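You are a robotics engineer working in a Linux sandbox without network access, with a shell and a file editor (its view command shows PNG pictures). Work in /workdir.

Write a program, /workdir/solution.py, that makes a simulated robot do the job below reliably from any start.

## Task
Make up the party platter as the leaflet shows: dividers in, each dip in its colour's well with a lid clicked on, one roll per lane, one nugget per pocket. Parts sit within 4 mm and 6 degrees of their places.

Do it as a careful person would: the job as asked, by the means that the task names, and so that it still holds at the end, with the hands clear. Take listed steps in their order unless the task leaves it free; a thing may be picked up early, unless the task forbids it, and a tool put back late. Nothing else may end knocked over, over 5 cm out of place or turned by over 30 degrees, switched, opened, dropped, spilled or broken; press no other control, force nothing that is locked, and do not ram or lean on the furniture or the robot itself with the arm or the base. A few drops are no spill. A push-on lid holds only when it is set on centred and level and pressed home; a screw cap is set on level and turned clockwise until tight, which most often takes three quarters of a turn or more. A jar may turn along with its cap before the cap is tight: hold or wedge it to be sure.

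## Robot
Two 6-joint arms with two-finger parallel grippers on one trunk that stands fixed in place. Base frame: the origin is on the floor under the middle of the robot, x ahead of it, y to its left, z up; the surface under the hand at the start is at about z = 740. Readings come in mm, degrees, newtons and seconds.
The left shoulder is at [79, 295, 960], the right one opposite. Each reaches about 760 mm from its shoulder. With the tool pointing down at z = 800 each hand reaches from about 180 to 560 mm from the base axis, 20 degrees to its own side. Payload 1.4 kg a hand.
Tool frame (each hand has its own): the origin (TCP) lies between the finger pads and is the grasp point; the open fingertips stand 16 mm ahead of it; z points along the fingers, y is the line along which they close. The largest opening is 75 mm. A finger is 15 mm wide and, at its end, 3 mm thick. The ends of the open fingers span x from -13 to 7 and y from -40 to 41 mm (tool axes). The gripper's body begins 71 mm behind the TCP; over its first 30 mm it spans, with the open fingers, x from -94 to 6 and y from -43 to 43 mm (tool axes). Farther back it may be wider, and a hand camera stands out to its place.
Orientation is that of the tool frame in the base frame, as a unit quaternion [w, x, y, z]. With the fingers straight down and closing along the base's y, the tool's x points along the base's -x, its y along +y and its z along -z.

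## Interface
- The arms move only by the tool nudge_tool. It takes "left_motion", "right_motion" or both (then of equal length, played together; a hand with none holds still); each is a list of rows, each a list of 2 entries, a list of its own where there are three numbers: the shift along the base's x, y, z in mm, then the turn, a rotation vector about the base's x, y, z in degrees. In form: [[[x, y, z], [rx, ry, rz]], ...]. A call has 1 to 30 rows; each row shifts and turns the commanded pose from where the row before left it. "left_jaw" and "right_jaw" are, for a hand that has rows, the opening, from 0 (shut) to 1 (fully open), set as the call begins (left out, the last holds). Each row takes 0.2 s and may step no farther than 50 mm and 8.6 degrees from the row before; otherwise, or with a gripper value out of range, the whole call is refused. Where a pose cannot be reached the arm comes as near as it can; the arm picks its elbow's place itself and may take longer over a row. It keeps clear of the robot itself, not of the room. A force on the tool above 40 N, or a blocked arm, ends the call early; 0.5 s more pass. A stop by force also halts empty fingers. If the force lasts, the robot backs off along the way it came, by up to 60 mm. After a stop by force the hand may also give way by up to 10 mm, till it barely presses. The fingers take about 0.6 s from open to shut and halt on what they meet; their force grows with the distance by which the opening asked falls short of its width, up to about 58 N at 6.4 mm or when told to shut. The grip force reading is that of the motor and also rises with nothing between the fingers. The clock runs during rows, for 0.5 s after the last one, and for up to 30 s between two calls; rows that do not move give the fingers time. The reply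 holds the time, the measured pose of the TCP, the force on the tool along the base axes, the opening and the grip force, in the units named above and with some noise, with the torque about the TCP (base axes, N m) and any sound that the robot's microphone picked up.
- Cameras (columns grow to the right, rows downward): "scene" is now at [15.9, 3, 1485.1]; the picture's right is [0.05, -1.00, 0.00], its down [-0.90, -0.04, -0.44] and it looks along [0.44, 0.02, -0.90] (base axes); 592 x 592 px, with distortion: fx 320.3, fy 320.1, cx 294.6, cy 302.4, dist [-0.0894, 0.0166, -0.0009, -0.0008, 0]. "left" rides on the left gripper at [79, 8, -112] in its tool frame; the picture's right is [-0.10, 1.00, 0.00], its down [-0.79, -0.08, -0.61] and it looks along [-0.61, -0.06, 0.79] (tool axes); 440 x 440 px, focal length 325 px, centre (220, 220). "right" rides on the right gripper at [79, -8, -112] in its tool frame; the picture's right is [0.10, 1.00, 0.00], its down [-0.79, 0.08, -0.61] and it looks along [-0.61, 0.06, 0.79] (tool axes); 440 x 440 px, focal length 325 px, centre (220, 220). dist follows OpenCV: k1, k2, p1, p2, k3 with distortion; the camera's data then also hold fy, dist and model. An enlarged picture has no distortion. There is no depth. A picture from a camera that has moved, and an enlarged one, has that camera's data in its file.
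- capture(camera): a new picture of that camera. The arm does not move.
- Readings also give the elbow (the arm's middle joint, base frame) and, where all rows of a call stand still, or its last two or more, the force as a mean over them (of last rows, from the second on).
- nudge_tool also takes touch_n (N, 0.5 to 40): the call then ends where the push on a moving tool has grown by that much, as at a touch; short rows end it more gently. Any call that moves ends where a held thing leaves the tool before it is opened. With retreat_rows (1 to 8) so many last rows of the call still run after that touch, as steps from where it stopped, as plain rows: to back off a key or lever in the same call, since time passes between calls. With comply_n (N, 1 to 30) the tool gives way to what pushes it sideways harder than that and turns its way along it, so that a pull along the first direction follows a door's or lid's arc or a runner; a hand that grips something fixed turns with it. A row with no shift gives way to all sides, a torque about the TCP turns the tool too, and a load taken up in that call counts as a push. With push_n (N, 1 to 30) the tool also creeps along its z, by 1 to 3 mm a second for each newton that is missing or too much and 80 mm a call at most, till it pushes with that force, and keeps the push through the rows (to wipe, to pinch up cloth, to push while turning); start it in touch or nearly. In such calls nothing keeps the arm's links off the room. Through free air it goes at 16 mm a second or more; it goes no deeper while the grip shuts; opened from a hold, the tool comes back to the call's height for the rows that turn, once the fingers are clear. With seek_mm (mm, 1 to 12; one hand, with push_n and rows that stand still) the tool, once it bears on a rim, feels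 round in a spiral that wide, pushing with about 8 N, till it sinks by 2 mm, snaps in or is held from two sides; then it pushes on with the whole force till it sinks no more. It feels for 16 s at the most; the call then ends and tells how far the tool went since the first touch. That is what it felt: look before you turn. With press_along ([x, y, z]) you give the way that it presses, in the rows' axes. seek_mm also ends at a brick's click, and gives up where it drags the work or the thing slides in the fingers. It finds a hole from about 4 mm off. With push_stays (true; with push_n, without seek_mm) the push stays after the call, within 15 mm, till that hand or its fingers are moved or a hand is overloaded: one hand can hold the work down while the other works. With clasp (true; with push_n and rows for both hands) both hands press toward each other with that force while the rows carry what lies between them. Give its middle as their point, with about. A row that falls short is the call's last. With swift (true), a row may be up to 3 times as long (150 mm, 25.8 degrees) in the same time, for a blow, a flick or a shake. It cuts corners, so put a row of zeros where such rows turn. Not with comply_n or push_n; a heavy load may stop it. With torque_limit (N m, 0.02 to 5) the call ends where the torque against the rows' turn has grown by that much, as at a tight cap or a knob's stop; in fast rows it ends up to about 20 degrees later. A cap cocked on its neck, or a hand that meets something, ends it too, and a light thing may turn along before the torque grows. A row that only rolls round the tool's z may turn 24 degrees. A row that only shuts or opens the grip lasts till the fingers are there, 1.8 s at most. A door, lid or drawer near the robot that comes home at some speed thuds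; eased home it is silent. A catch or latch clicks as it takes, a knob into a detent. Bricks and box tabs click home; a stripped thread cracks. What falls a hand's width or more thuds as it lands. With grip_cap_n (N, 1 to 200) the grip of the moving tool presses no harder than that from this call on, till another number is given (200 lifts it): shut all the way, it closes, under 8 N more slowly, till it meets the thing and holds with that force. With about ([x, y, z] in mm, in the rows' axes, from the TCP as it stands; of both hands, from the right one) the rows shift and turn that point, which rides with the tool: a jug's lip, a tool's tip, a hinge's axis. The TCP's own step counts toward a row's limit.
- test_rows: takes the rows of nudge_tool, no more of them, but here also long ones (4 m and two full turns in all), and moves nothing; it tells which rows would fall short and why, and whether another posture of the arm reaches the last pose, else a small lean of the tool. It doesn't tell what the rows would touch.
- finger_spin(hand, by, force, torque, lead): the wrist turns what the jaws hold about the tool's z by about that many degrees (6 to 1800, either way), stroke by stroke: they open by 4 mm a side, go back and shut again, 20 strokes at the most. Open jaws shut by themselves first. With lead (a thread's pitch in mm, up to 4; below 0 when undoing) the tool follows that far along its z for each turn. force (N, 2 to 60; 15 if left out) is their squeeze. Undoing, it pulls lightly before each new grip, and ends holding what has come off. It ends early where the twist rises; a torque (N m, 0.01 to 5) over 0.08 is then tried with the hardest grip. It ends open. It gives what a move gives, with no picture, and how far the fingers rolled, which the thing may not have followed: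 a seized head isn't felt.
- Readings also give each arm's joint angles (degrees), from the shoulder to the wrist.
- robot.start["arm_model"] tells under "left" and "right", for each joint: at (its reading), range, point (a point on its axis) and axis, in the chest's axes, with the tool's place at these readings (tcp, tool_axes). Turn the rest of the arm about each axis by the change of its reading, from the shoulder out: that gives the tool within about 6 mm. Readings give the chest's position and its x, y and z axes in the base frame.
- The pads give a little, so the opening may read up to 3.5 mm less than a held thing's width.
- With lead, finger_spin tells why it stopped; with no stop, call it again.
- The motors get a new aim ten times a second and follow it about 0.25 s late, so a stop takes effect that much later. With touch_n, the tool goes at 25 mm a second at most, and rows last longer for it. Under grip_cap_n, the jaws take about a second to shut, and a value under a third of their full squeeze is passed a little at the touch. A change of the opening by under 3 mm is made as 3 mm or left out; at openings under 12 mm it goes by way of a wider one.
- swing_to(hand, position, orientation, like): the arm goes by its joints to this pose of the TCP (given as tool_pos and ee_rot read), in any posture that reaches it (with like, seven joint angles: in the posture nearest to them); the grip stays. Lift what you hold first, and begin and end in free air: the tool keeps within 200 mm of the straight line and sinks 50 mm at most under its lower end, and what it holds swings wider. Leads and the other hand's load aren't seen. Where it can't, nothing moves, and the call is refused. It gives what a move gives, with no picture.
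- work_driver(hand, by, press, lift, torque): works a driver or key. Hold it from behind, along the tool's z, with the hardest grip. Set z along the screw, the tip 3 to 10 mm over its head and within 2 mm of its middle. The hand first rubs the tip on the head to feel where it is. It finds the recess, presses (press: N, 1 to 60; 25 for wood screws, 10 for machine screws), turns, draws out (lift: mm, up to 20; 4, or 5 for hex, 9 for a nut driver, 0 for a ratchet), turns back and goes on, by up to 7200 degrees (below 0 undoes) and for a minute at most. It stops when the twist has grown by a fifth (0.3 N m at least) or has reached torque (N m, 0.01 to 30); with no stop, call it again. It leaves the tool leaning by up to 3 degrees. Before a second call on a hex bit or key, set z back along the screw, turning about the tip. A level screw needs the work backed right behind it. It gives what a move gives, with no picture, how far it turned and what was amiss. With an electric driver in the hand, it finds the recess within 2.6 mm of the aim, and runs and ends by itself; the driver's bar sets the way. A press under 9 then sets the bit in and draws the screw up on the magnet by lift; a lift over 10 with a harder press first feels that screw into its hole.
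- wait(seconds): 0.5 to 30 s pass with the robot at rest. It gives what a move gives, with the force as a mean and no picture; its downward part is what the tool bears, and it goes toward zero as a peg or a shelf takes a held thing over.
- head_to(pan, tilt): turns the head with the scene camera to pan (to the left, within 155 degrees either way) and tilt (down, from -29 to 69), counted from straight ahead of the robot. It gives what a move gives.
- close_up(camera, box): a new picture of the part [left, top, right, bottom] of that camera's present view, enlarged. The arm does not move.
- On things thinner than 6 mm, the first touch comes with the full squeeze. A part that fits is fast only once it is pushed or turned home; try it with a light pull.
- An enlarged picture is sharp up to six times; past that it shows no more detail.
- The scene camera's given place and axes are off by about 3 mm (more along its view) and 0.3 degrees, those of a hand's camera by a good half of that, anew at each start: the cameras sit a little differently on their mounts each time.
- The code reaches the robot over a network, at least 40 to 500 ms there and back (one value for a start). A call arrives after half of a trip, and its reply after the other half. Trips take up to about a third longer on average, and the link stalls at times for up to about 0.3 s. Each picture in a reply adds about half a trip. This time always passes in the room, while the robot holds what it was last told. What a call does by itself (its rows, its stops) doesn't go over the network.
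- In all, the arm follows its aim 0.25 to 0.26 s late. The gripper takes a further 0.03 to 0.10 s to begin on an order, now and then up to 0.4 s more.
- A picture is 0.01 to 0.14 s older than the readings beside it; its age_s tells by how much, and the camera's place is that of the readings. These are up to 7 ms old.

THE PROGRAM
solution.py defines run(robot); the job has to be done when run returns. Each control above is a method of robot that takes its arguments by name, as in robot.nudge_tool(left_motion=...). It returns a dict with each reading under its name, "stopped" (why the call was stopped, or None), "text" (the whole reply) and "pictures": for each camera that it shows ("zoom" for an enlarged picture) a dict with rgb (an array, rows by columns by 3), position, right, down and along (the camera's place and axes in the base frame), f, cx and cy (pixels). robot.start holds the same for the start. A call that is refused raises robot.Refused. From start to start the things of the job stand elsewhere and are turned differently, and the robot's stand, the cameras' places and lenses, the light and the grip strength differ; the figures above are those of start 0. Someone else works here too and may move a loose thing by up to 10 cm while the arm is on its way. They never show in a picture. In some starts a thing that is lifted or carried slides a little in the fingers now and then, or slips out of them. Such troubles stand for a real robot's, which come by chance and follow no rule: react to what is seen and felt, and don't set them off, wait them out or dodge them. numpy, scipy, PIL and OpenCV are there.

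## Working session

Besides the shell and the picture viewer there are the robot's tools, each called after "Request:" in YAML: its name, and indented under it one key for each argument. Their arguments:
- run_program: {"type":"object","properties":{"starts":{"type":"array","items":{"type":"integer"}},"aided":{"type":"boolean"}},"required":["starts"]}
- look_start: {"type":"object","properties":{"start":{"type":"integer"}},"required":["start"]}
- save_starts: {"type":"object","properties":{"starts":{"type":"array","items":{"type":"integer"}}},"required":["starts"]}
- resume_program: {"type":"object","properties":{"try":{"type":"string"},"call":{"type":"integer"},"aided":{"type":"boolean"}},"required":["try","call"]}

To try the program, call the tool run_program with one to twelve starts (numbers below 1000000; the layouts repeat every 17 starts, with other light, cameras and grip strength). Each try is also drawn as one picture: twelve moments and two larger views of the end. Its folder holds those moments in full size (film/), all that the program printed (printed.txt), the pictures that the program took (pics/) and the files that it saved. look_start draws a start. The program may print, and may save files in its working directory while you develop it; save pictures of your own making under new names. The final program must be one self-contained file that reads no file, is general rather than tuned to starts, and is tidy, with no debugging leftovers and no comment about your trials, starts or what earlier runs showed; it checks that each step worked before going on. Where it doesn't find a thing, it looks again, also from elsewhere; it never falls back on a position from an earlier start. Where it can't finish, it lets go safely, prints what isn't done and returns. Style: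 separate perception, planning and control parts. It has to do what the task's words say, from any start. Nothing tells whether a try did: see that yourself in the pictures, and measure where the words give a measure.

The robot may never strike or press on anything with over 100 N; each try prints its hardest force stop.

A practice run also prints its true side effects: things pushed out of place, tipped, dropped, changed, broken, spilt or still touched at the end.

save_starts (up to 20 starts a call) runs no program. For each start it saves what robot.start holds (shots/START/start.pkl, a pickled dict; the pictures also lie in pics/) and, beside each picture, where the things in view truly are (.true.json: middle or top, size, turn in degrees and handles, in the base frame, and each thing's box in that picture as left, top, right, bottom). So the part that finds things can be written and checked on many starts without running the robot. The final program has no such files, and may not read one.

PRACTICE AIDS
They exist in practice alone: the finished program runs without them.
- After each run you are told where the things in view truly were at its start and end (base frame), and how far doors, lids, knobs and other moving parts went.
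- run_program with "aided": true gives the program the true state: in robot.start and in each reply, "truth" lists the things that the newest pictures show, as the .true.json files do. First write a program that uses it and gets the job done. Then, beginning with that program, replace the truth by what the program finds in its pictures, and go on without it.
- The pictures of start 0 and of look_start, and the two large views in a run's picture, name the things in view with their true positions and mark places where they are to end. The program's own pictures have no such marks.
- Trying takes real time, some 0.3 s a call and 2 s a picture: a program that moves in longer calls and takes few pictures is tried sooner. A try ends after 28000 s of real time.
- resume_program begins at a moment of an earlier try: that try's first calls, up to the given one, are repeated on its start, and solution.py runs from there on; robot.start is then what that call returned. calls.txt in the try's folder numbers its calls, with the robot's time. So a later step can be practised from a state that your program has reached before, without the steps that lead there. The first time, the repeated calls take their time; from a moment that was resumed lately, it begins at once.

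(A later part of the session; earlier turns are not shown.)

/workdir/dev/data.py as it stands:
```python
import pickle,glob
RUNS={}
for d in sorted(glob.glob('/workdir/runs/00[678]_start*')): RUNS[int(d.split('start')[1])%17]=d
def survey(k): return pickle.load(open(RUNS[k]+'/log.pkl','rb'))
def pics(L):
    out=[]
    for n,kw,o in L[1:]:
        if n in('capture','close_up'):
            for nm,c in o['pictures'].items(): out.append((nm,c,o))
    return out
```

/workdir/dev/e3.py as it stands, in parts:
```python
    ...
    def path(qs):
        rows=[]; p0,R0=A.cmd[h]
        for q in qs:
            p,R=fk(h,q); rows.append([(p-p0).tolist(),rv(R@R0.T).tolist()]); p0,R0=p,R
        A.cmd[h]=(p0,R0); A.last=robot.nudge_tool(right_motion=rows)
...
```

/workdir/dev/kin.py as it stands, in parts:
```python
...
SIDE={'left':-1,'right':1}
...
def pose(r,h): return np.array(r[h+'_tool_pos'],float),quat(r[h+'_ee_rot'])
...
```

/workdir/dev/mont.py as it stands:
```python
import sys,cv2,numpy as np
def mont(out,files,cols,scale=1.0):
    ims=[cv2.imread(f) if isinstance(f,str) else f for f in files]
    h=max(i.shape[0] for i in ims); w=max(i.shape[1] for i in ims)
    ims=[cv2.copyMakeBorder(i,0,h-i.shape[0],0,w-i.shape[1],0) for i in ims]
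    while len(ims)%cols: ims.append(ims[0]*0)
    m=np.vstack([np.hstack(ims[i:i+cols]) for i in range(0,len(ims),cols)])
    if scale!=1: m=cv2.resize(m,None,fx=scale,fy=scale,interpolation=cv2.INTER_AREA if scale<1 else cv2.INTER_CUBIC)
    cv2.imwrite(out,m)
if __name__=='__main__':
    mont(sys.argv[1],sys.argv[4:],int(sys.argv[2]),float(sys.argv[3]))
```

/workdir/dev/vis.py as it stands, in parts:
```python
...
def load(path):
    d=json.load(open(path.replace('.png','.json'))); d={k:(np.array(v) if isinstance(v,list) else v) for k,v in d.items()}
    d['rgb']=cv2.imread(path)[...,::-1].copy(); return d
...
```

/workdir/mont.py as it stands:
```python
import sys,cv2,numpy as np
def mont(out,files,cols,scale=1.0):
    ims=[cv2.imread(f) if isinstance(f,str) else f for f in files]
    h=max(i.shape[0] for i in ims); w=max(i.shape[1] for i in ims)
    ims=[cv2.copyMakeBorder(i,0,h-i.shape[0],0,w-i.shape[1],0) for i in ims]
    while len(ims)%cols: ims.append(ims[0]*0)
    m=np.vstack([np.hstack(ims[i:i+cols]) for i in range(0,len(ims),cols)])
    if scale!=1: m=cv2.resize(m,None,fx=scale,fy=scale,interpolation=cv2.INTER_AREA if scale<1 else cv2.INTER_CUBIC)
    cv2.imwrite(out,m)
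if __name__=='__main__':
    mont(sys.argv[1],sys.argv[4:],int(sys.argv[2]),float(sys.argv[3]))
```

View /workdir/tmp/a.png

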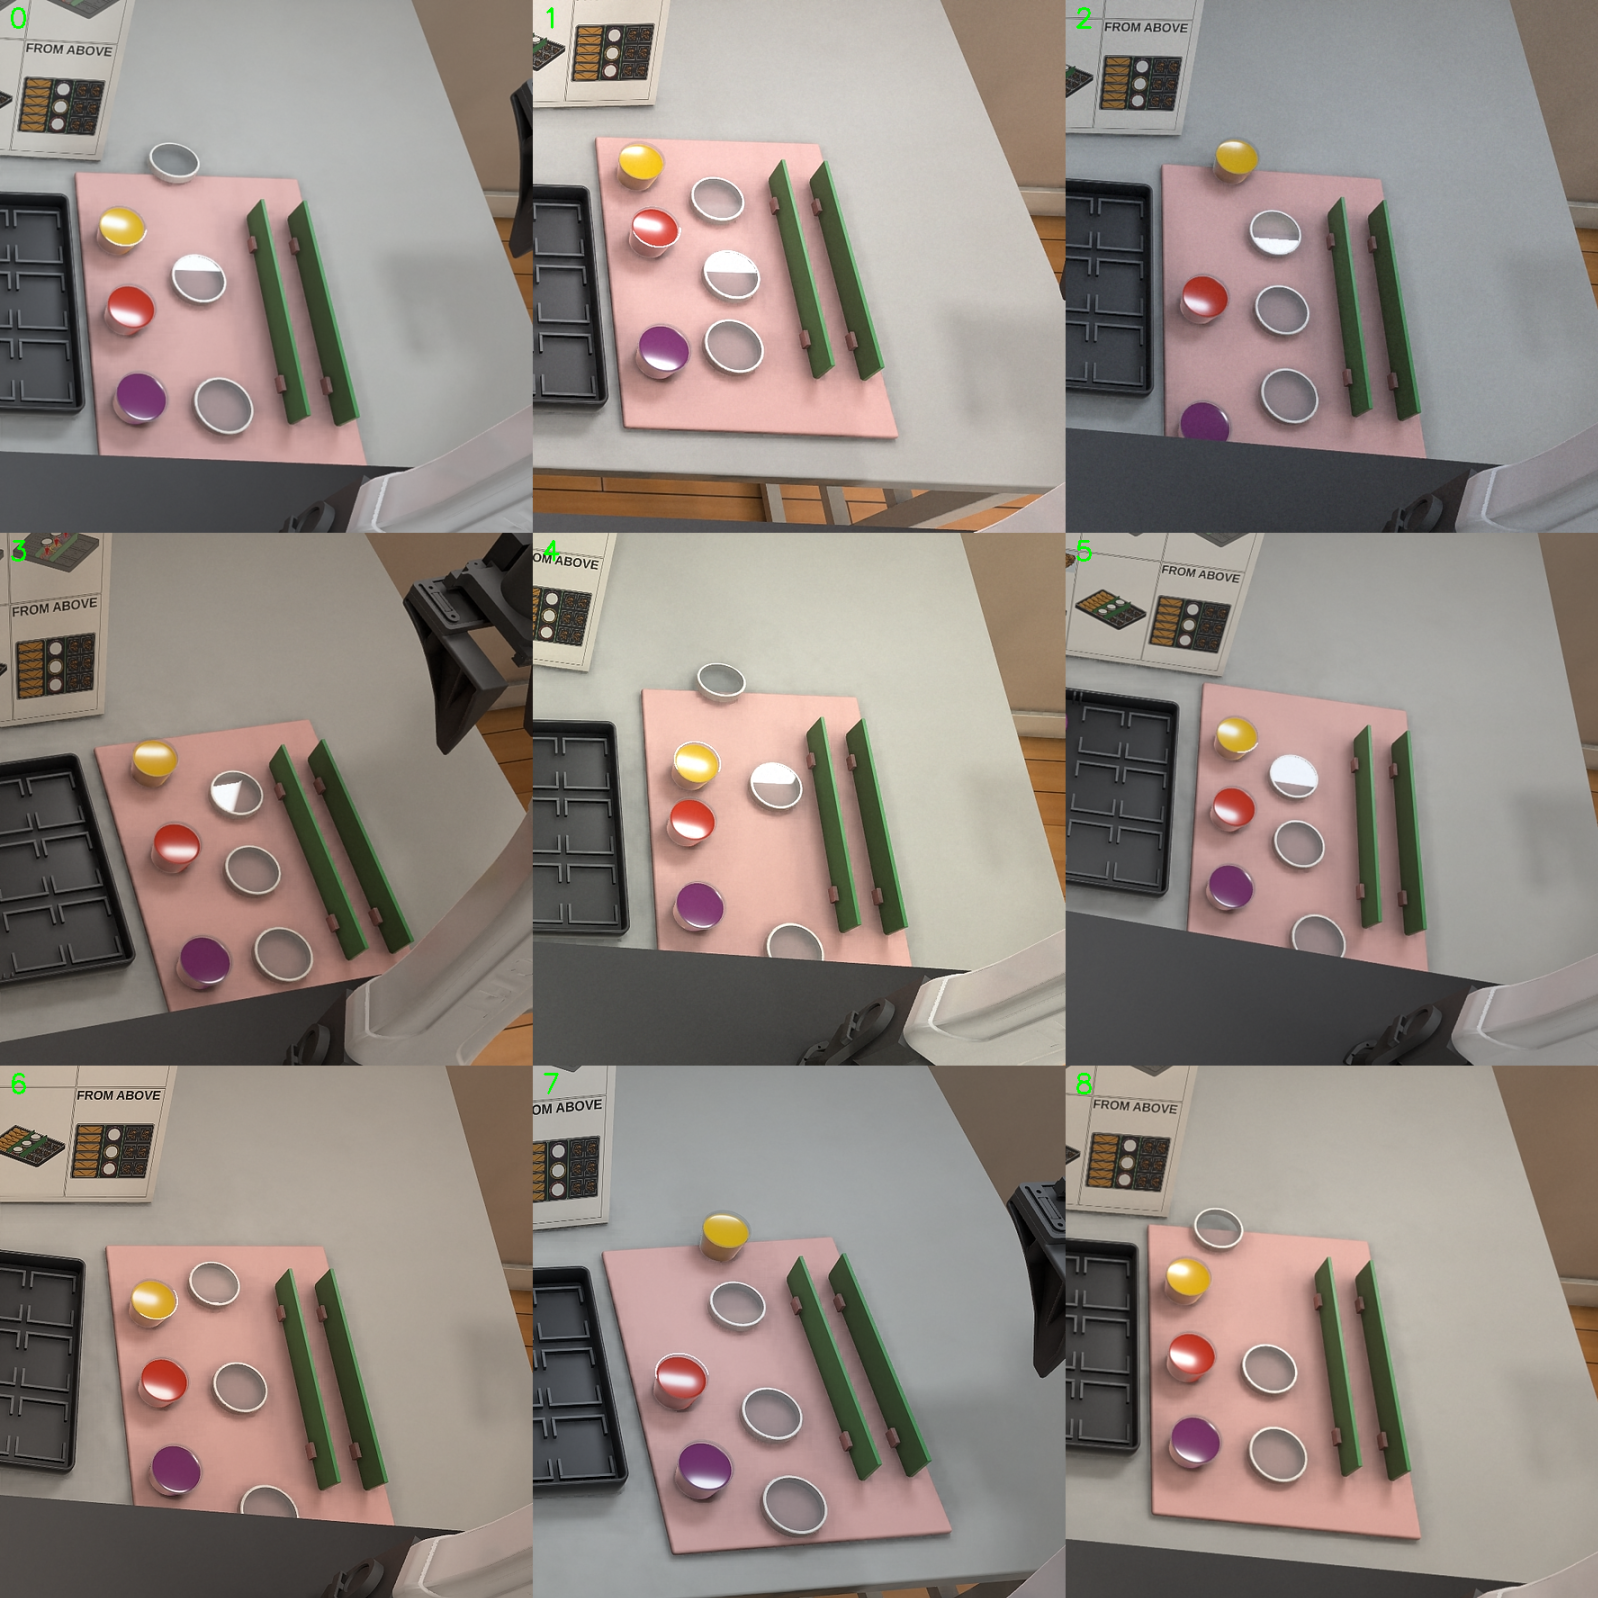

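View /workdir/tmp/b.png

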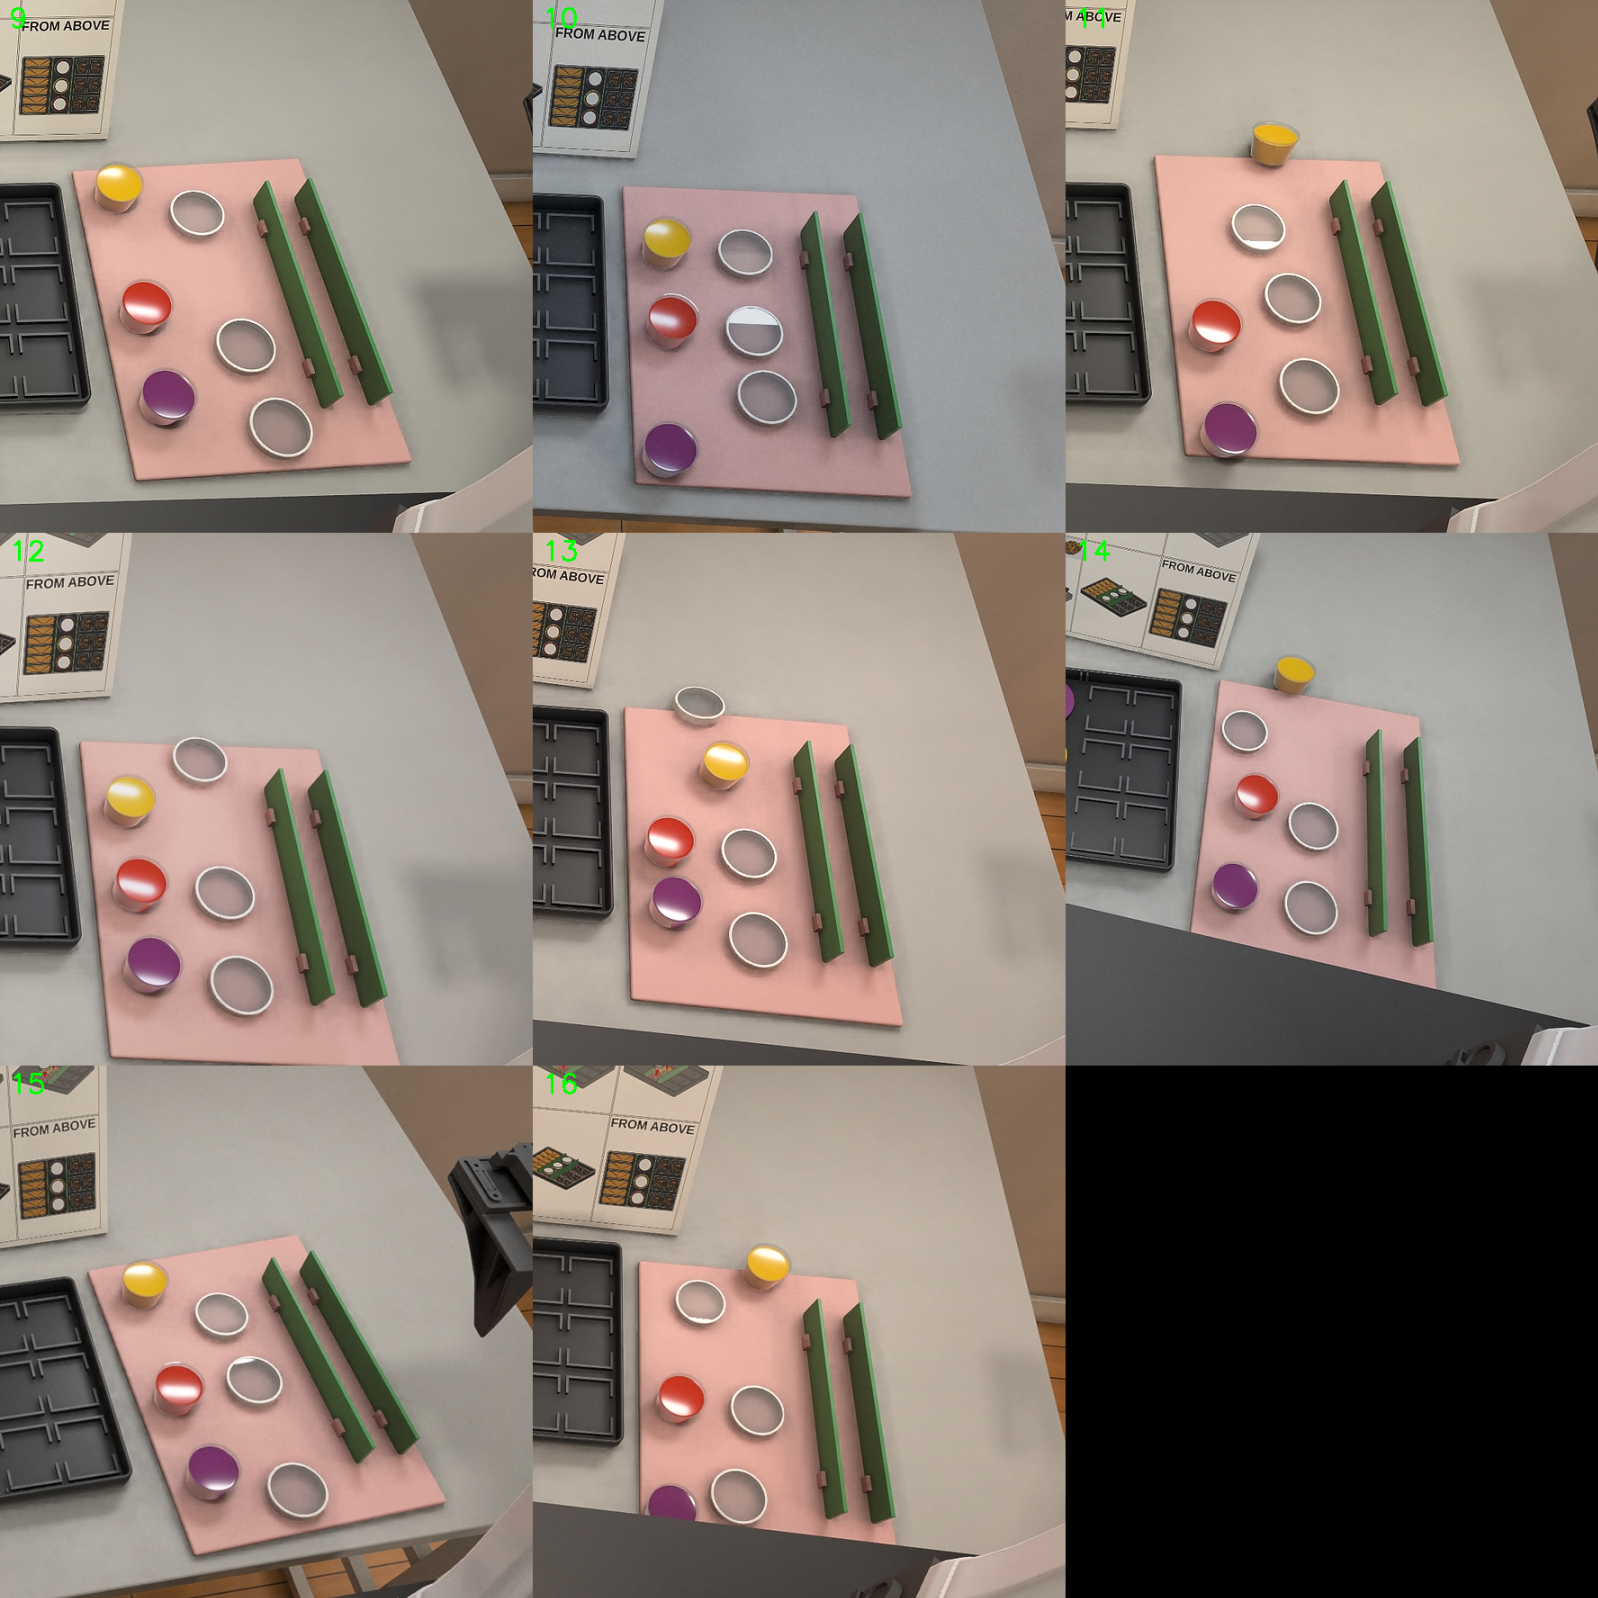

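```bash
cd /workdir; python3 - <<'E'
import sys; sys.path.insert(0,'dev')
from data import *; from mont import mont
import cv2
ims=[]
for k in (0,8,11):
    P=pics(survey(k)); print([p[0] for p in P])
    for i in (4,11,12,13,14,15,16,23,24,25):
        im=P[i][1]['rgb'][...,::-1].copy(); cv2.putText(im,'%d/%d'%(k,i),(10,30),0,1,(0,255,0),2); ims.append(im)
mont('tmp/a.png',ims[:20],5,0.8)
E
```

```text
['scene', 'zoom', 'zoom', 'zoom', 'left', 'left', 'left', 'left', 'left', 'left', 'left', 'left', 'left', 'left', 'left', 'left', 'right', 'right', 'right', 'right', 'right', 'right', 'right', 'right', 'right', 'right']
['scene', 'zoom', 'zoom', 'zoom', 'left', 'left', 'left', 'left', 'left', 'left', 'left', 'left', 'left', 'left', 'left', 'left', 'right', 'right', 'right', 'right', 'right', 'right', 'right', 'right', 'right', 'right']
['scene', 'zoom', 'zoom', 'zoom', 'left', 'left', 'left', 'left', 'left', 'left', 'left', 'left', 'left', 'left', 'left', 'left', 'right', 'right', 'right', 'right', 'right', 'right', 'right', 'right', 'right', 'right']
```

View /workdir/tmp/a.png

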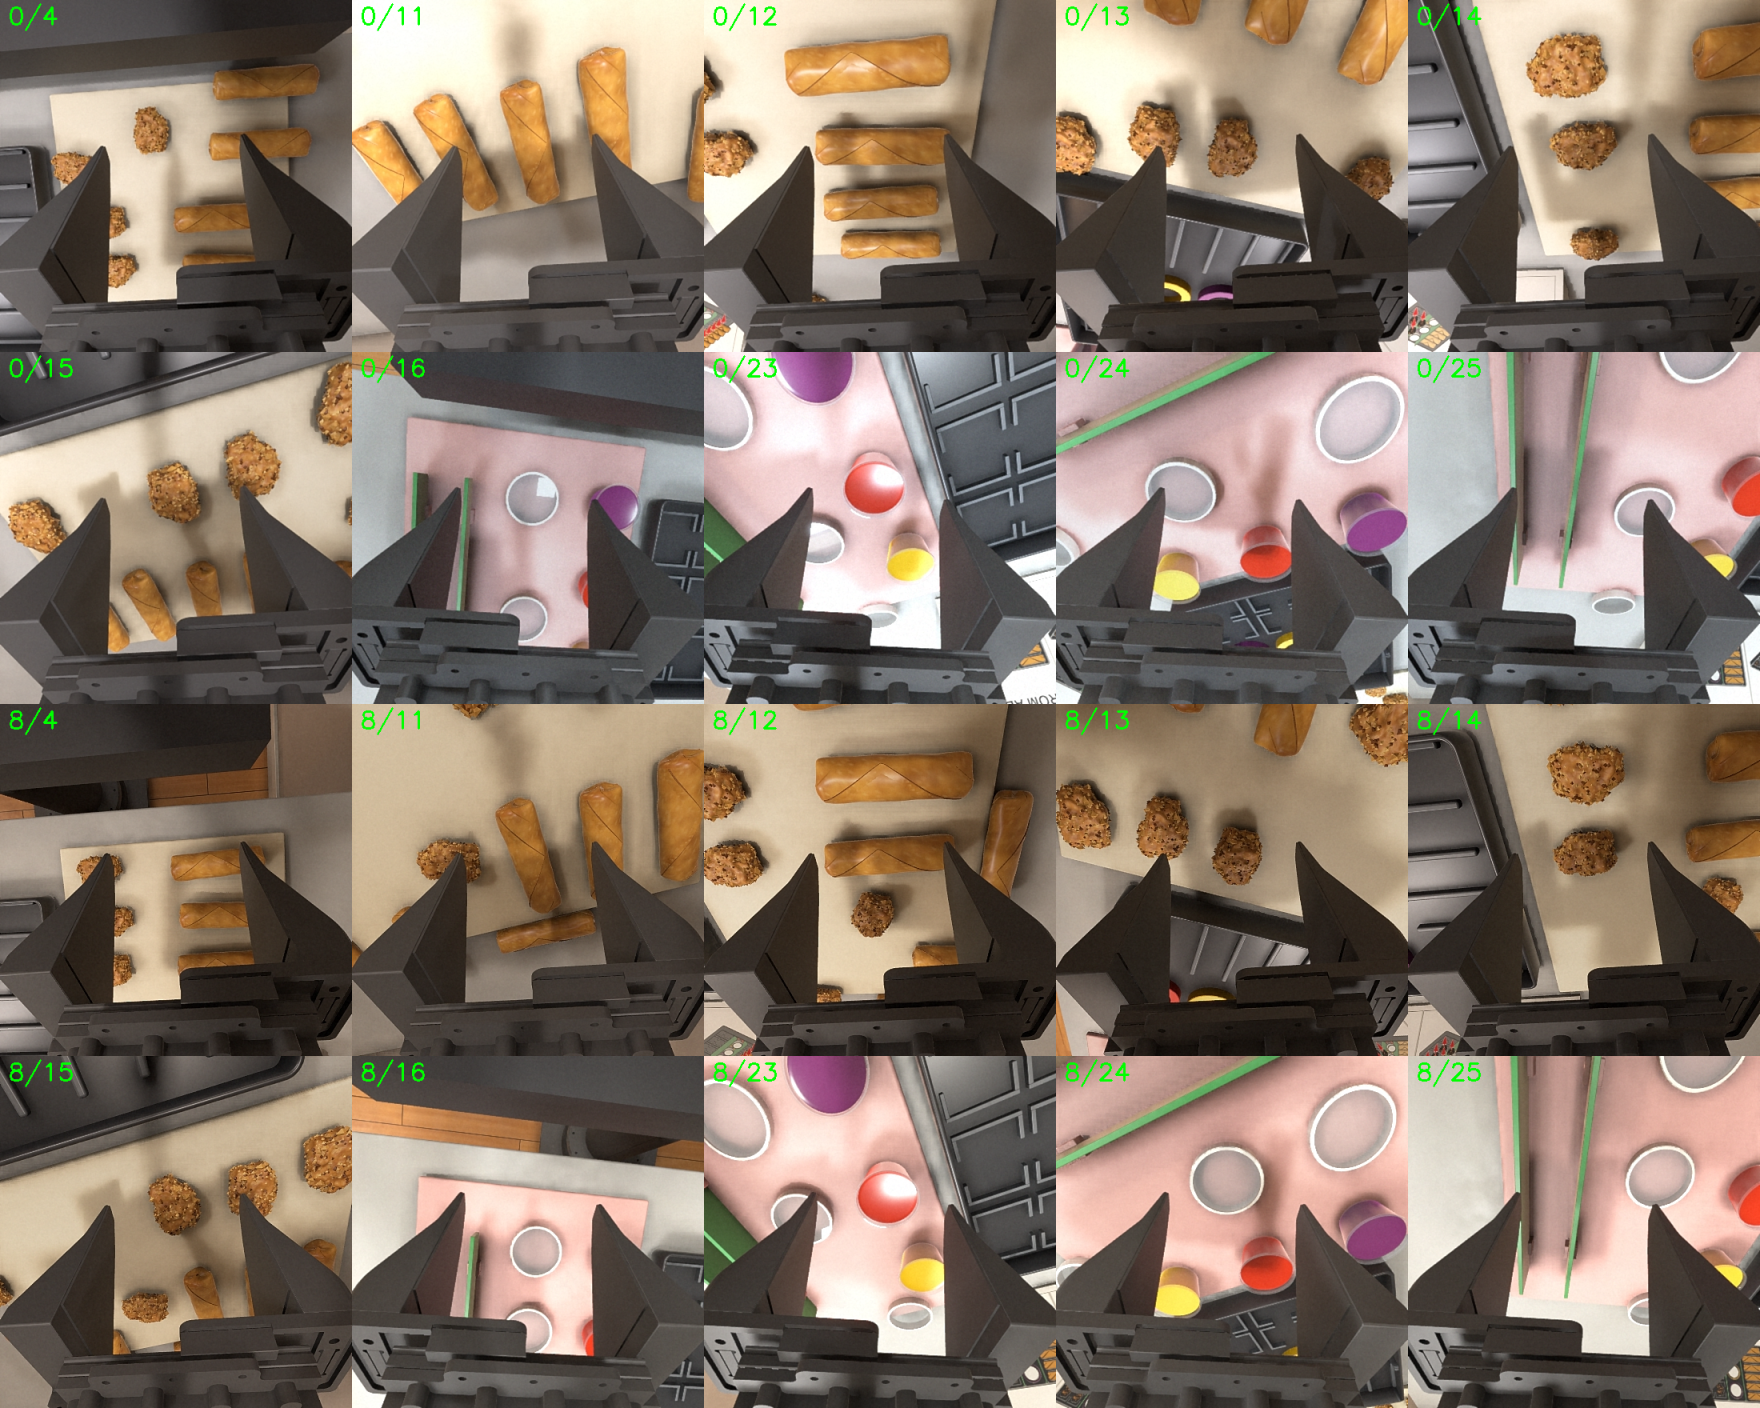

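```bash
cd /workdir; python3 - <<'E'
import sys; sys.path.insert(0,'dev')
from data import *; from kin import *
np.set_printoptions(precision=3,suppress=True,linewidth=200)
for k in (0,1,5,9):
    L=survey(k)
    for nm,c,o in pics(L)[5:6]+pics(L)[17:18]:
        p,R=pose(o,nm) if nm+'_tool_pos' in o else (None,None)
        if p is None: print(o.keys()); break
        print(k,nm,R.T@(c['position']-p),R.T@c['along'],R.T@c['right'],c['f'],c['cx'],c['cy'])
L=survey(0)
print(L[1][2]['text'][:1500]); print(L[1][2].keys())
c=pics(L)[5][1]; print({k:v for k,v in c.items() if k!='rgb'})
c=pics(L)[1][1]; print({k:v for k,v in c.items() if k!='rgb'})
for t in L[3][2]['truth']: print(t)
import pickle; print(pickle.load(open('tmp/S.pkl','rb'))[1])
E
```

```text
dict_keys(['stopped', 'text', 'taken', 'truth', 'pictures'])
dict_keys(['stopped', 'text', 'taken', 'truth', 'pictures'])
dict_keys(['stopped', 'text', 'taken', 'truth', 'pictures'])
dict_keys(['stopped', 'text', 'taken', 'truth', 'pictures'])
t: 2.0
left_tool_pos: [297.8, 500.1, 1001.1]
left_ee_rot: [0.0, -0.002, 1.0, 0.004]
left_contact_force: [-5.7, -5.1, -4.4]
left_ft_torque: [0.11, 0.0, 0.07]
left_finger_gap: 75.0
left_finger_force: 0.1
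left_joint angles: [-35.1, 16.3, 0.0, 81.1, 82.3, 90.5, -35.0]
left_elbow: [137.1, 354.1, 1212.8]
right_tool_pos: [267.8, -55.8, 985.4]
right_ee_rot: [0.002, -0.002, 1.0, -0.003]
right_contact_force: [-1.3, -2.0, 0.3]
right_ft_torque: [-0.03, 0.0, -0.02]
right_finger_gap: 75.0
right_finger_force: 0.1
right_joint angles: [44.3, 17.5, 0.0, 83.0, 79.5, 90.3, 44.1]
right_elbow: [130.9, -229.9, 1212.1]
left joints allow a turn about the tool's z of: [80.0, -160.0]
chest position: [-0.1, 0.0, 960.0]
chest axes: [[1.0, 0.0, 0.0], [0.0, 1.0, 0.0], [0.0, 0.0, 1.0]]
head pan, tilt: [2.4, 63.6]
dict_keys(['stopped', 'text', 't', 'left_tool_pos', 'left_ee_rot', 'left_contact_force', 'left_ft_torque', 'left_finger_gap', 'left_finger_force', 'left_joint angles', 'left_elbow', 'right_tool_pos', 'right_ee_rot', 'right_contact_force', 'right_ft_torque', 'right_finger_gap', 'right_finger_force', 'right_joint angles', 'right_elbow', "left joints allow a turn about the tool's z of", 'chest position', 'chest axes', 'head pan, tilt', 'truth', 'pictures'])
{'position': array([229.7, 123. , 989.1]), 'right': array([ 0.797,  0.603, -0.004]), 'down': array([ 0.481, -0.631,  0.609]), 'along': array([ 0.365, -0.488, -0.793]), 'f': 324.6, 'cx': 220.0, 'cy': 220.0, 'age_s': 0.085}
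{'position': array([  16.4,    2.6, 1485.5]), 'right': array([ 0.042, -0.999,  0.   ]), 'down': array([-0.895, -0.037, -0.445]), 'along': array([ 0.444,  0.018, -0.896]), 'f': 1224.9, 'cx': 252.5, 'cy': 236.7, 'age_s': 0.083}
{'name': 'party platter', 'centre': [350.0, -16.0, 755.0], 'size': [340.0, 250.0, 30.0], 'yaw': -90.0, 'tilt': 0, 'foot_top_z': [740.0, 770.0]}
{'name': 'platter divider', 'centre': [345.0, -393.0, 767.0], 'size': [4.0, 240.0, 38.0], 'yaw': -90.0, 'tilt': 0, 'foot_top_z': [748.0, 786.0]}
{'name': 'platter divider', 'centre': [345.0, -439.0, 767.0], 'size': [4.0, 240.0, 38.0], 'yaw': -90.0, 'tilt': 0, 'foot_top_z': [748.0, 786.0]}
{'name': 'golden spring roll', 'centre': [177.0, 400.0, 760.0], 'size': [101.0, 29.0, 23.0], 'yaw': 90.0, 'tilt': 2, 'foot_top_z': [747.0, 772.0]}
{'name': 'golden spring roll', 'centre': [239.0, 393.0, 760.0], 'size': [101.0, 29.0, 23.0], 'yaw': 90.0, 'tilt': 0, 'foot_top_z': [748.0, 771.0]}
{'name': 'golden spring roll', 'centre': [316.0, 351.0, 760.0], 'size': [101.0, 29.0, 23.0], 'yaw': -89.0, 'tilt': 0, 'foot_top_z': [748.0, 771.0]}
{'name': 'golden spring roll', 'centre': [374.0, 357.0, 760.0], 'size': [101.0, 29.0, 23.0], 'yaw': -93.0, 'tilt': 0, 'foot_top_z': [748.0, 771.0]}
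{'name': 'golden spring roll', 'centre': [432.0, 351.0, 760.0], 'size': [101.0, 29.0, 23.0], 'yaw': -88.0, 'tilt': 0, 'foot_top_z': [748.0, 771.0]}
{'name': 'golden spring roll', 'centre': [490.0, 357.0, 760.0], 'size': [101.0, 29.0, 23.0], 'yaw': -91.0, 'tilt': 0, 'foot_top_z': [748.0, 771.0]}
{'name': 'golden nugget', 'centre': [217.0, 282.0, 759.0], 'size': [49.0, 36.0, 22.0], 'yaw': -3.0, 'tilt': 0, 'foot_top_z': [748.0, 770.0]}
{'name': 'golden nugget', 'centre': [254.0, 195.0, 759.0], 'size': [49.0, 36.0, 22.0], 'yaw': -100.0, 'tilt': 0, 'foot_top_z': [748.0, 770.0]}
{'name': 'golden nugget', 'centre': [316.0, 220.0, 759.0], 'size': [49.0, 36.0, 22.0], 'yaw': 92.0, 'tilt': 0, 'foot_top_z': [748.0, 770.0]}
{'name': 'golden nugget', 'centre': [374.0, 228.0, 759.0], 'size': [49.0, 36.0, 22.0], 'yaw': -87.0, 'tilt': 0, 'foot_top_z': [748.0, 770.0]}
{'name': 'golden nugget', 'centre': [626.0, 238.0, 751.0], 'size': [49.0, 36.0, 22.0], 'yaw': -133.0, 'tilt': 0, 'foot_top_z': [740.0, 762.0]}
{'name': 'golden nugget', 'centre': [490.0, 228.0, 759.0], 'size': [49.0, 36.0, 22.0], 'yaw': -94.0, 'tilt': 0, 'foot_top_z': [748.0, 770.0]}
{'name': 'chilli dip cup', 'centre': [335.0, -239.0, 764.0], 'size': [51.0, 51.0, 32.0], 'yaw': -90.0, 'tilt': 0, 'foot_top_z': [748.0, 780.0]}
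{'ring_pitch': 77.94, 'ring_ro': 33.93, 'ring_ri': 22.45, 'ring_z': 18.81, 'ring_y': 0, 'rib_pitch': 39.45, 'rib_y0': 62.25, 'rib_y1': 149.39, 'rib_z': 13.48, 'rib_w': 3.5, 'pk_y0': -78.06, 'pk_y1': -136.06, 'pk_hx': 31.51, 'pk_hy': 24.53, 'pk_z': 13.81, 'pk_pitch': 78, 'rim_x': 125.16, 'rim_y': 169.97, 'rim_z': 29}
```

```bash
cd /workdir; python3 - <<'E'
import sys; sys.path.insert(0,'dev')
from data import *; from kin import *
np.set_printoptions(precision=4,suppress=True,linewidth=200)
for h in SIDE:
  A=[]
  for k in range(17):
    L=survey(k); M=[]
    for n,kw,o in L[1:]:
        if n=='nudge_tool': last=o
        if n=='capture' and kw['camera']==h:
            c=o['pictures'][h]; p,R=pose(last,h); M.append(np.r_[R.T@(c['position']-p),R.T@c['right'],R.T@c['down'],R.T@c['along'],c['f'],c['cx'],c['cy']])
    A.append(np.median(M,0))
  A=np.array(A); print(h,A.mean(0),'\n',A.std(0))
for k in range(17):
    L=survey(k); print(k,L[0][2]['chest position'],L[0][2]['chest axes'][0],L[0][2]['head pan, tilt'],L[0][2]['pictures']['scene']['position'],L[0][2]['left_tool_pos'],L[0][2]['right_tool_pos'],L[0][2]['left_finger_gap'])
E
```

```text
left [  79.0083    7.6694 -112.744    -0.0974    0.9952    0.0001   -0.7871   -0.077    -0.6119   -0.609    -0.0597    0.7909  324.6     220.      220.    ] 
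 [0.386  0.3517 0.1107 0.001  0.0001 0.0009 0.0006 0.0009 0.0008 0.0008 0.0008 0.0006 0.     0.     0.    ]
right [  78.9516   -7.6959 -112.4154    0.0977    0.9952   -0.0002   -0.7872    0.0771   -0.6119   -0.609     0.0599    0.7909  324.6     220.      220.    ] 
 [0.1745 0.1295 0.0568 0.001  0.0001 0.0007 0.0006 0.0009 0.0008 0.0008 0.0009 0.0006 0.     0.     0.    ]
0 [-0.1, 0.0, 960.0] [1.0, 0.0004, 0.0] [2.4, 63.6] [  16.4    2.6 1485.5] [322.2, 229.9, 989.7] [268.0, -55.9, 985.4] 75.0
1 [-0.0, -0.1, 959.9] [1.0, 0.0004, 0.0] [2.3, 59.9] [  20.7    2.7 1489.7] [325.7, 224.8, 1002.3] [261.4, -76.0, 986.6] 75.1
2 [0.1, -0.0, 959.9] [1.0, 0.0, 0.0] [4.7, 64.9] [  14.5    5.  1484. ] [315.2, 235.9, 1004.6] [267.4, -57.6, 1010.3] 75.1
3 [-0.0, -0.1, 960.1] [1.0, 0.0, 0.0] [-10.0, 64.9] [  14.   -10.6 1484.2] [319.2, 102.2, 956.6] [351.4, -183.3, 956.2] 75.0
4 [0.0, 0.1, 960.0] [1.0, 0.0004, 0.0] [3.6, 66.3] [  12.9    3.8 1482.6] [324.6, 221.2, 1005.1] [267.2, -55.7, 977.7] 75.0
5 [0.0, -0.0, 959.9] [1.0, 0.0, 0.0] [10.0, 65.3] [  13.5   10.4 1483.7] [313.2, 239.0, 956.5] [270.5, -43.6, 991.8] 75.0
6 [0.1, -0.2, 960.0] [1.0, 0.0, 0.0] [4.3, 65.2] [  14.3    4.5 1483.8] [305.4, 249.5, 957.7] [268.9, -46.1, 956.2] 75.0
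7 [0.0, 0.0, 960.0] [1.0, 0.0004, 0.0] [-4.4, 60.2] [  20.3   -5.  1489.3] [353.0, 178.5, 957.7] [306.9, -132.3, 995.1] 74.9
8 [0.1, -0.1, 960.0] [1.0, 0.0004, 0.0] [5.4, 61.5] [  18.6    6.1 1487.8] [316.3, 238.9, 1006.3] [271.0, -32.6, 956.7] 75.0
9 [0.1, -0.2, 960.1] [1.0, 0.0004, 0.0] [-1.4, 60.8] [  19.7   -1.6 1488.6] [333.3, 213.6, 982.2] [320.9, -90.3, 956.9] 75.0
10 [-0.3, 0.1, 960.0] [1.0, 0.0004, 0.0] [3.6, 66.3] [  12.9    3.7 1482.6] [272.3, 580.6, 957.0] [262.9, -70.8, 998.9] 75.0
11 [0.0, 0.1, 959.9] [1.0, 0.0, 0.0] [2.0, 61.7] [  18.6    2.3 1487.6] [328.4, 224.8, 957.8] [320.3, -92.1, 956.4] 75.1
12 [-0.1, 0.1, 959.9] [1.0, 0.0004, 0.0] [2.0, 62.3] [  18.     2.2 1487. ] [327.0, 222.1, 996.3] [313.6, -115.4, 957.0] 75.1
13 [-0.1, -0.0, 959.9] [1.0, 0.0004, 0.0] [5.9, 62.1] [  17.9    6.7 1487.2] [320.8, 229.2, 1015.6] [267.8, -55.1, 990.9] 75.0
14 [-0.1, -0.1, 960.0] [1.0, 0.0, 0.0] [12.8, 59.6] [  19.4   14.8 1490. ] [258.7, 297.7, 957.0] [310.6, -364.9, 954.1] 75.0
15 [0.0, 0.0, 960.0] [1.0, 0.0, 0.0] [-9.9, 58.7] [  21.2  -11.6 1491.1] [262.5, 460.0, 954.9] [355.1, -172.1, 956.6] 74.9
16 [-0.1, -0.2, 960.2] [1.0, 0.0004, 0.0] [7.0, 65.5] [  13.6    7.3 1483.5] [318.1, 227.9, 956.1] [269.8, -31.3, 956.5] 75.0
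```

```bash
cd /workdir; python3 mont.py tmp/a.png 4 1.0 runs/004_start0/pics/0{06,08,11,13}_left.png runs/004_start0/pics/0{18,20,22,25}_right.png; ls runs/004_start0/pics | grep png | tr '\n' ' '
```

```text
000_left.png 000_right.png 000_scene.png 006_left.png 008_left.png 011_left.png 013_left.png 018_right.png 020_right.png 022_right.png 025_right.png 030_scene.png 031_zoom.png 033_scene.png 034_zoom.png 036_scene.png 037_zoom.png 045_right.png 046_zoom.png 048_right.png 049_zoom.png 052_right.png 054_right.png 055_zoom.png 060_right.png 063_right.png 064_zoom.png 067_right.png 069_right.png 071_right.png 
```

View /workdir/tmp/a.png

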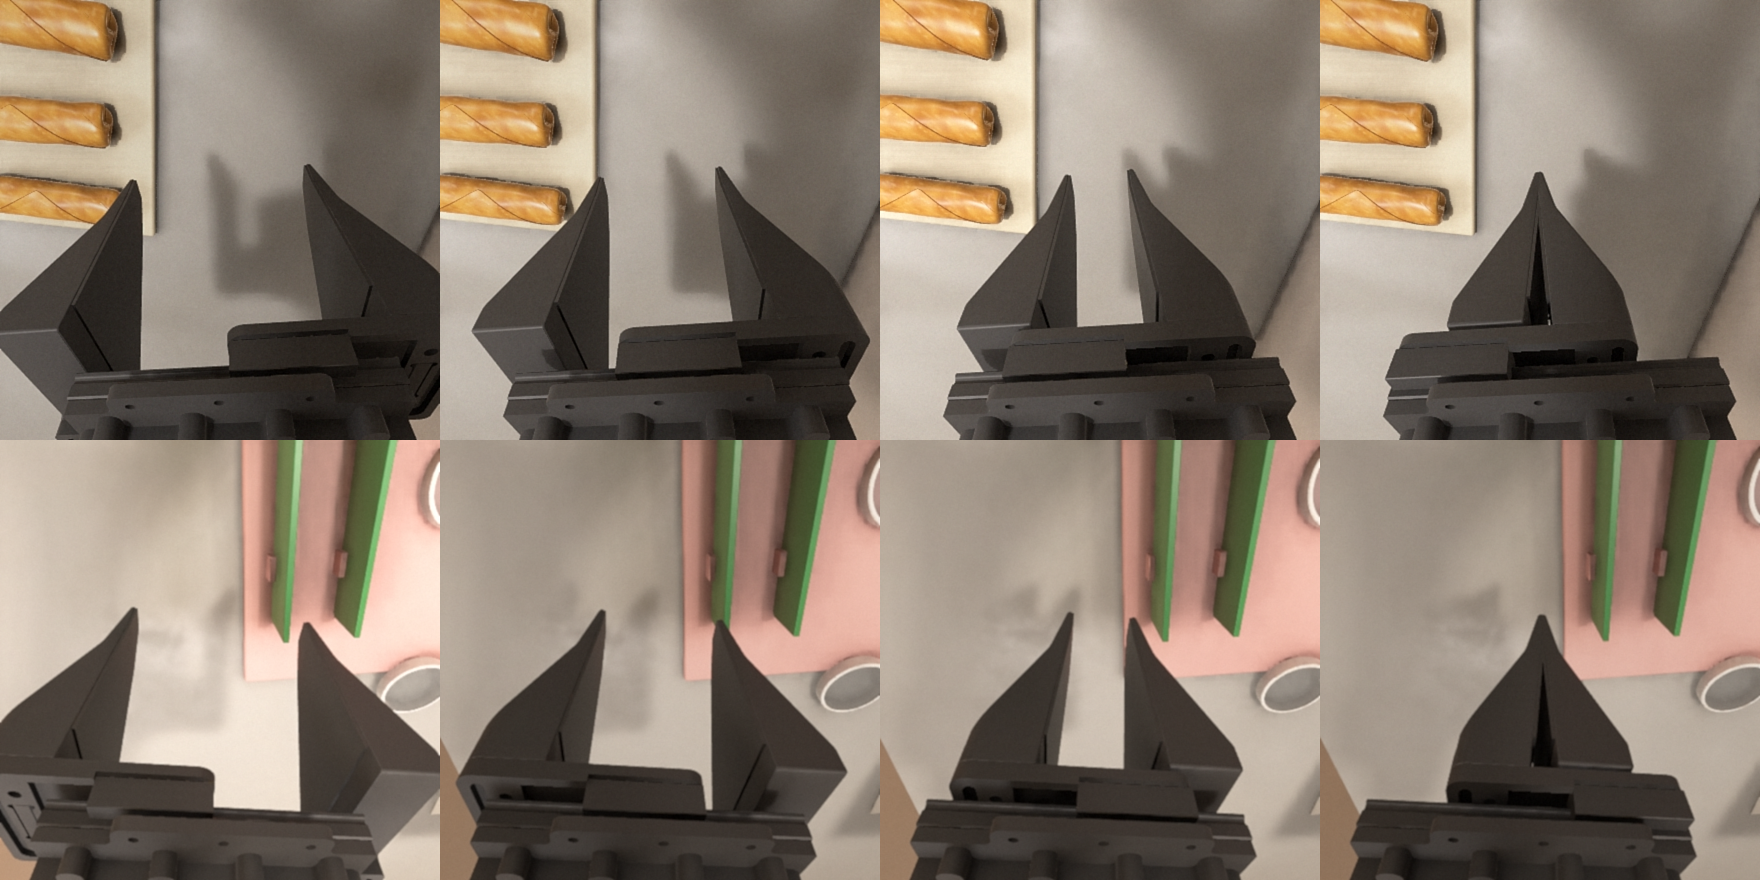

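```bash
cd /workdir; cat > dev/a6.py <<'E'
import sys; sys.path.insert(0,'dev')
from kin import *; import cv2; from mont import mont
from scipy.optimize import least_squares
from scipy.ndimage import distance_transform_edt as edt, map_coordinates
np.set_printoptions(precision=1,suppress=True,linewidth=200)
F=[('left',n,j) for n,j in zip((6,8,11,13),(1,.66,.33,0))]+[('right',n,j) for n,j in zip((18,20,22,25),(1,.66,.33,0))]
ims=[cv2.imread('runs/004_start0/pics/%03d_%s.png'%(n,h)) for h,n,j in F]
def cam(h):
    s=1 if h=='left' else -1
    return np.array([79,7.7*s,-112.5]),np.array([[-.0975*s,.9952,0],[-.7872,-.077*s,-.6119],[-.609,-.0598*s,.7909]])
def pr(h,P,d):
    p,M=cam(h); X=(P-p-d)@M.T; return X[...,:2]/X[...,2:]*324.6+220
# three silhouette curves of a finger: front-outer, tip, back-inner
V0=np.array([[7,0,16],[7,2,16],[7,4.6,-3],[7,12,-30],[7,19.6,-55],[7,19.6,-70],[-60,3,-70],[-35,2,-30],[-14,0,0],[-8,0,14]],float)
masks=[]
for (h,n,j),im in zip(F,ims):
    g=cv2.GaussianBlur(im.max(2).astype(np.float32),(0,0),.5); m=(g<100).astype(np.uint8)
    k,l=cv2.connectedComponents(m); m=l==l[430,220]; 
    m=cv2.morphologyEx(m.astype(np.uint8),cv2.MORPH_CLOSE,np.ones((3,3)))>0
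    masks.append(edt(~m)-edt(m))
def res(v):
    V=v[:30].reshape(10,3); out=[]
    for (h,n,j),D in zip(F,masks):
        d=v[30:33] if h=='left' else v[33:36]
        for s in (-1,1):
            P=(V+[0,37.5*j,0])*[1,s,1]
            for a in range(10):
                if a==5 or (j<.1 and a>5) : continue
                t=np.linspace(.05,.95,6)[:,None]; uv=pr(h,P[a]*(1-t)+P[(a+1)%10]*t,d)
                r=map_coordinates(D,[uv[:,1]-.5,uv[:,0]-.5],order=1,mode='nearest'); out.append(r*(uv[:,1]<305)*(uv[:,0]>2)*(uv[:,0]<438))
    return np.r_[np.concatenate(out),(v[:30]-V0.ravel())/6,v[30:]/2]
v=least_squares(res,np.r_[V0.ravel(),np.zeros(6)],loss='cauchy',f_scale=1.5,diff_step=None).x
print(v[:30].reshape(10,3).round(1).tolist(),v[30:])
V=v[:30].reshape(10,3)
for (h,n,j),im in zip(F,ims):
    for s in (-1,1):
        cv2.polylines(im,[(pr(h,(V+[0,37.5*j,0])*[1,s,1],v[30:33] if h=='left' else v[33:36])*16-8).astype(np.int32)],True,(0,255,0),1,cv2.LINE_AA,4)
mont('tmp/a.png',ims,4)
E
python3 dev/a6.py
```

```text
[[5.5, 0.6, 15.6], [8.8, 1.7, 11.3], [8.5, 4.4, -4.6], [8.3, 12.8, -29.7], [9.4, 22.0, -53.0], [8.2, 24.0, -64.8], [-60.0, 3.0, -70.0], [-41.2, 2.0, -25.2], [-15.5, 0.7, 2.4], [-6.8, 0.8, 14.0]] [-0.8 -0.2 -0.8  0.5 -0.4 -0. ]
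```

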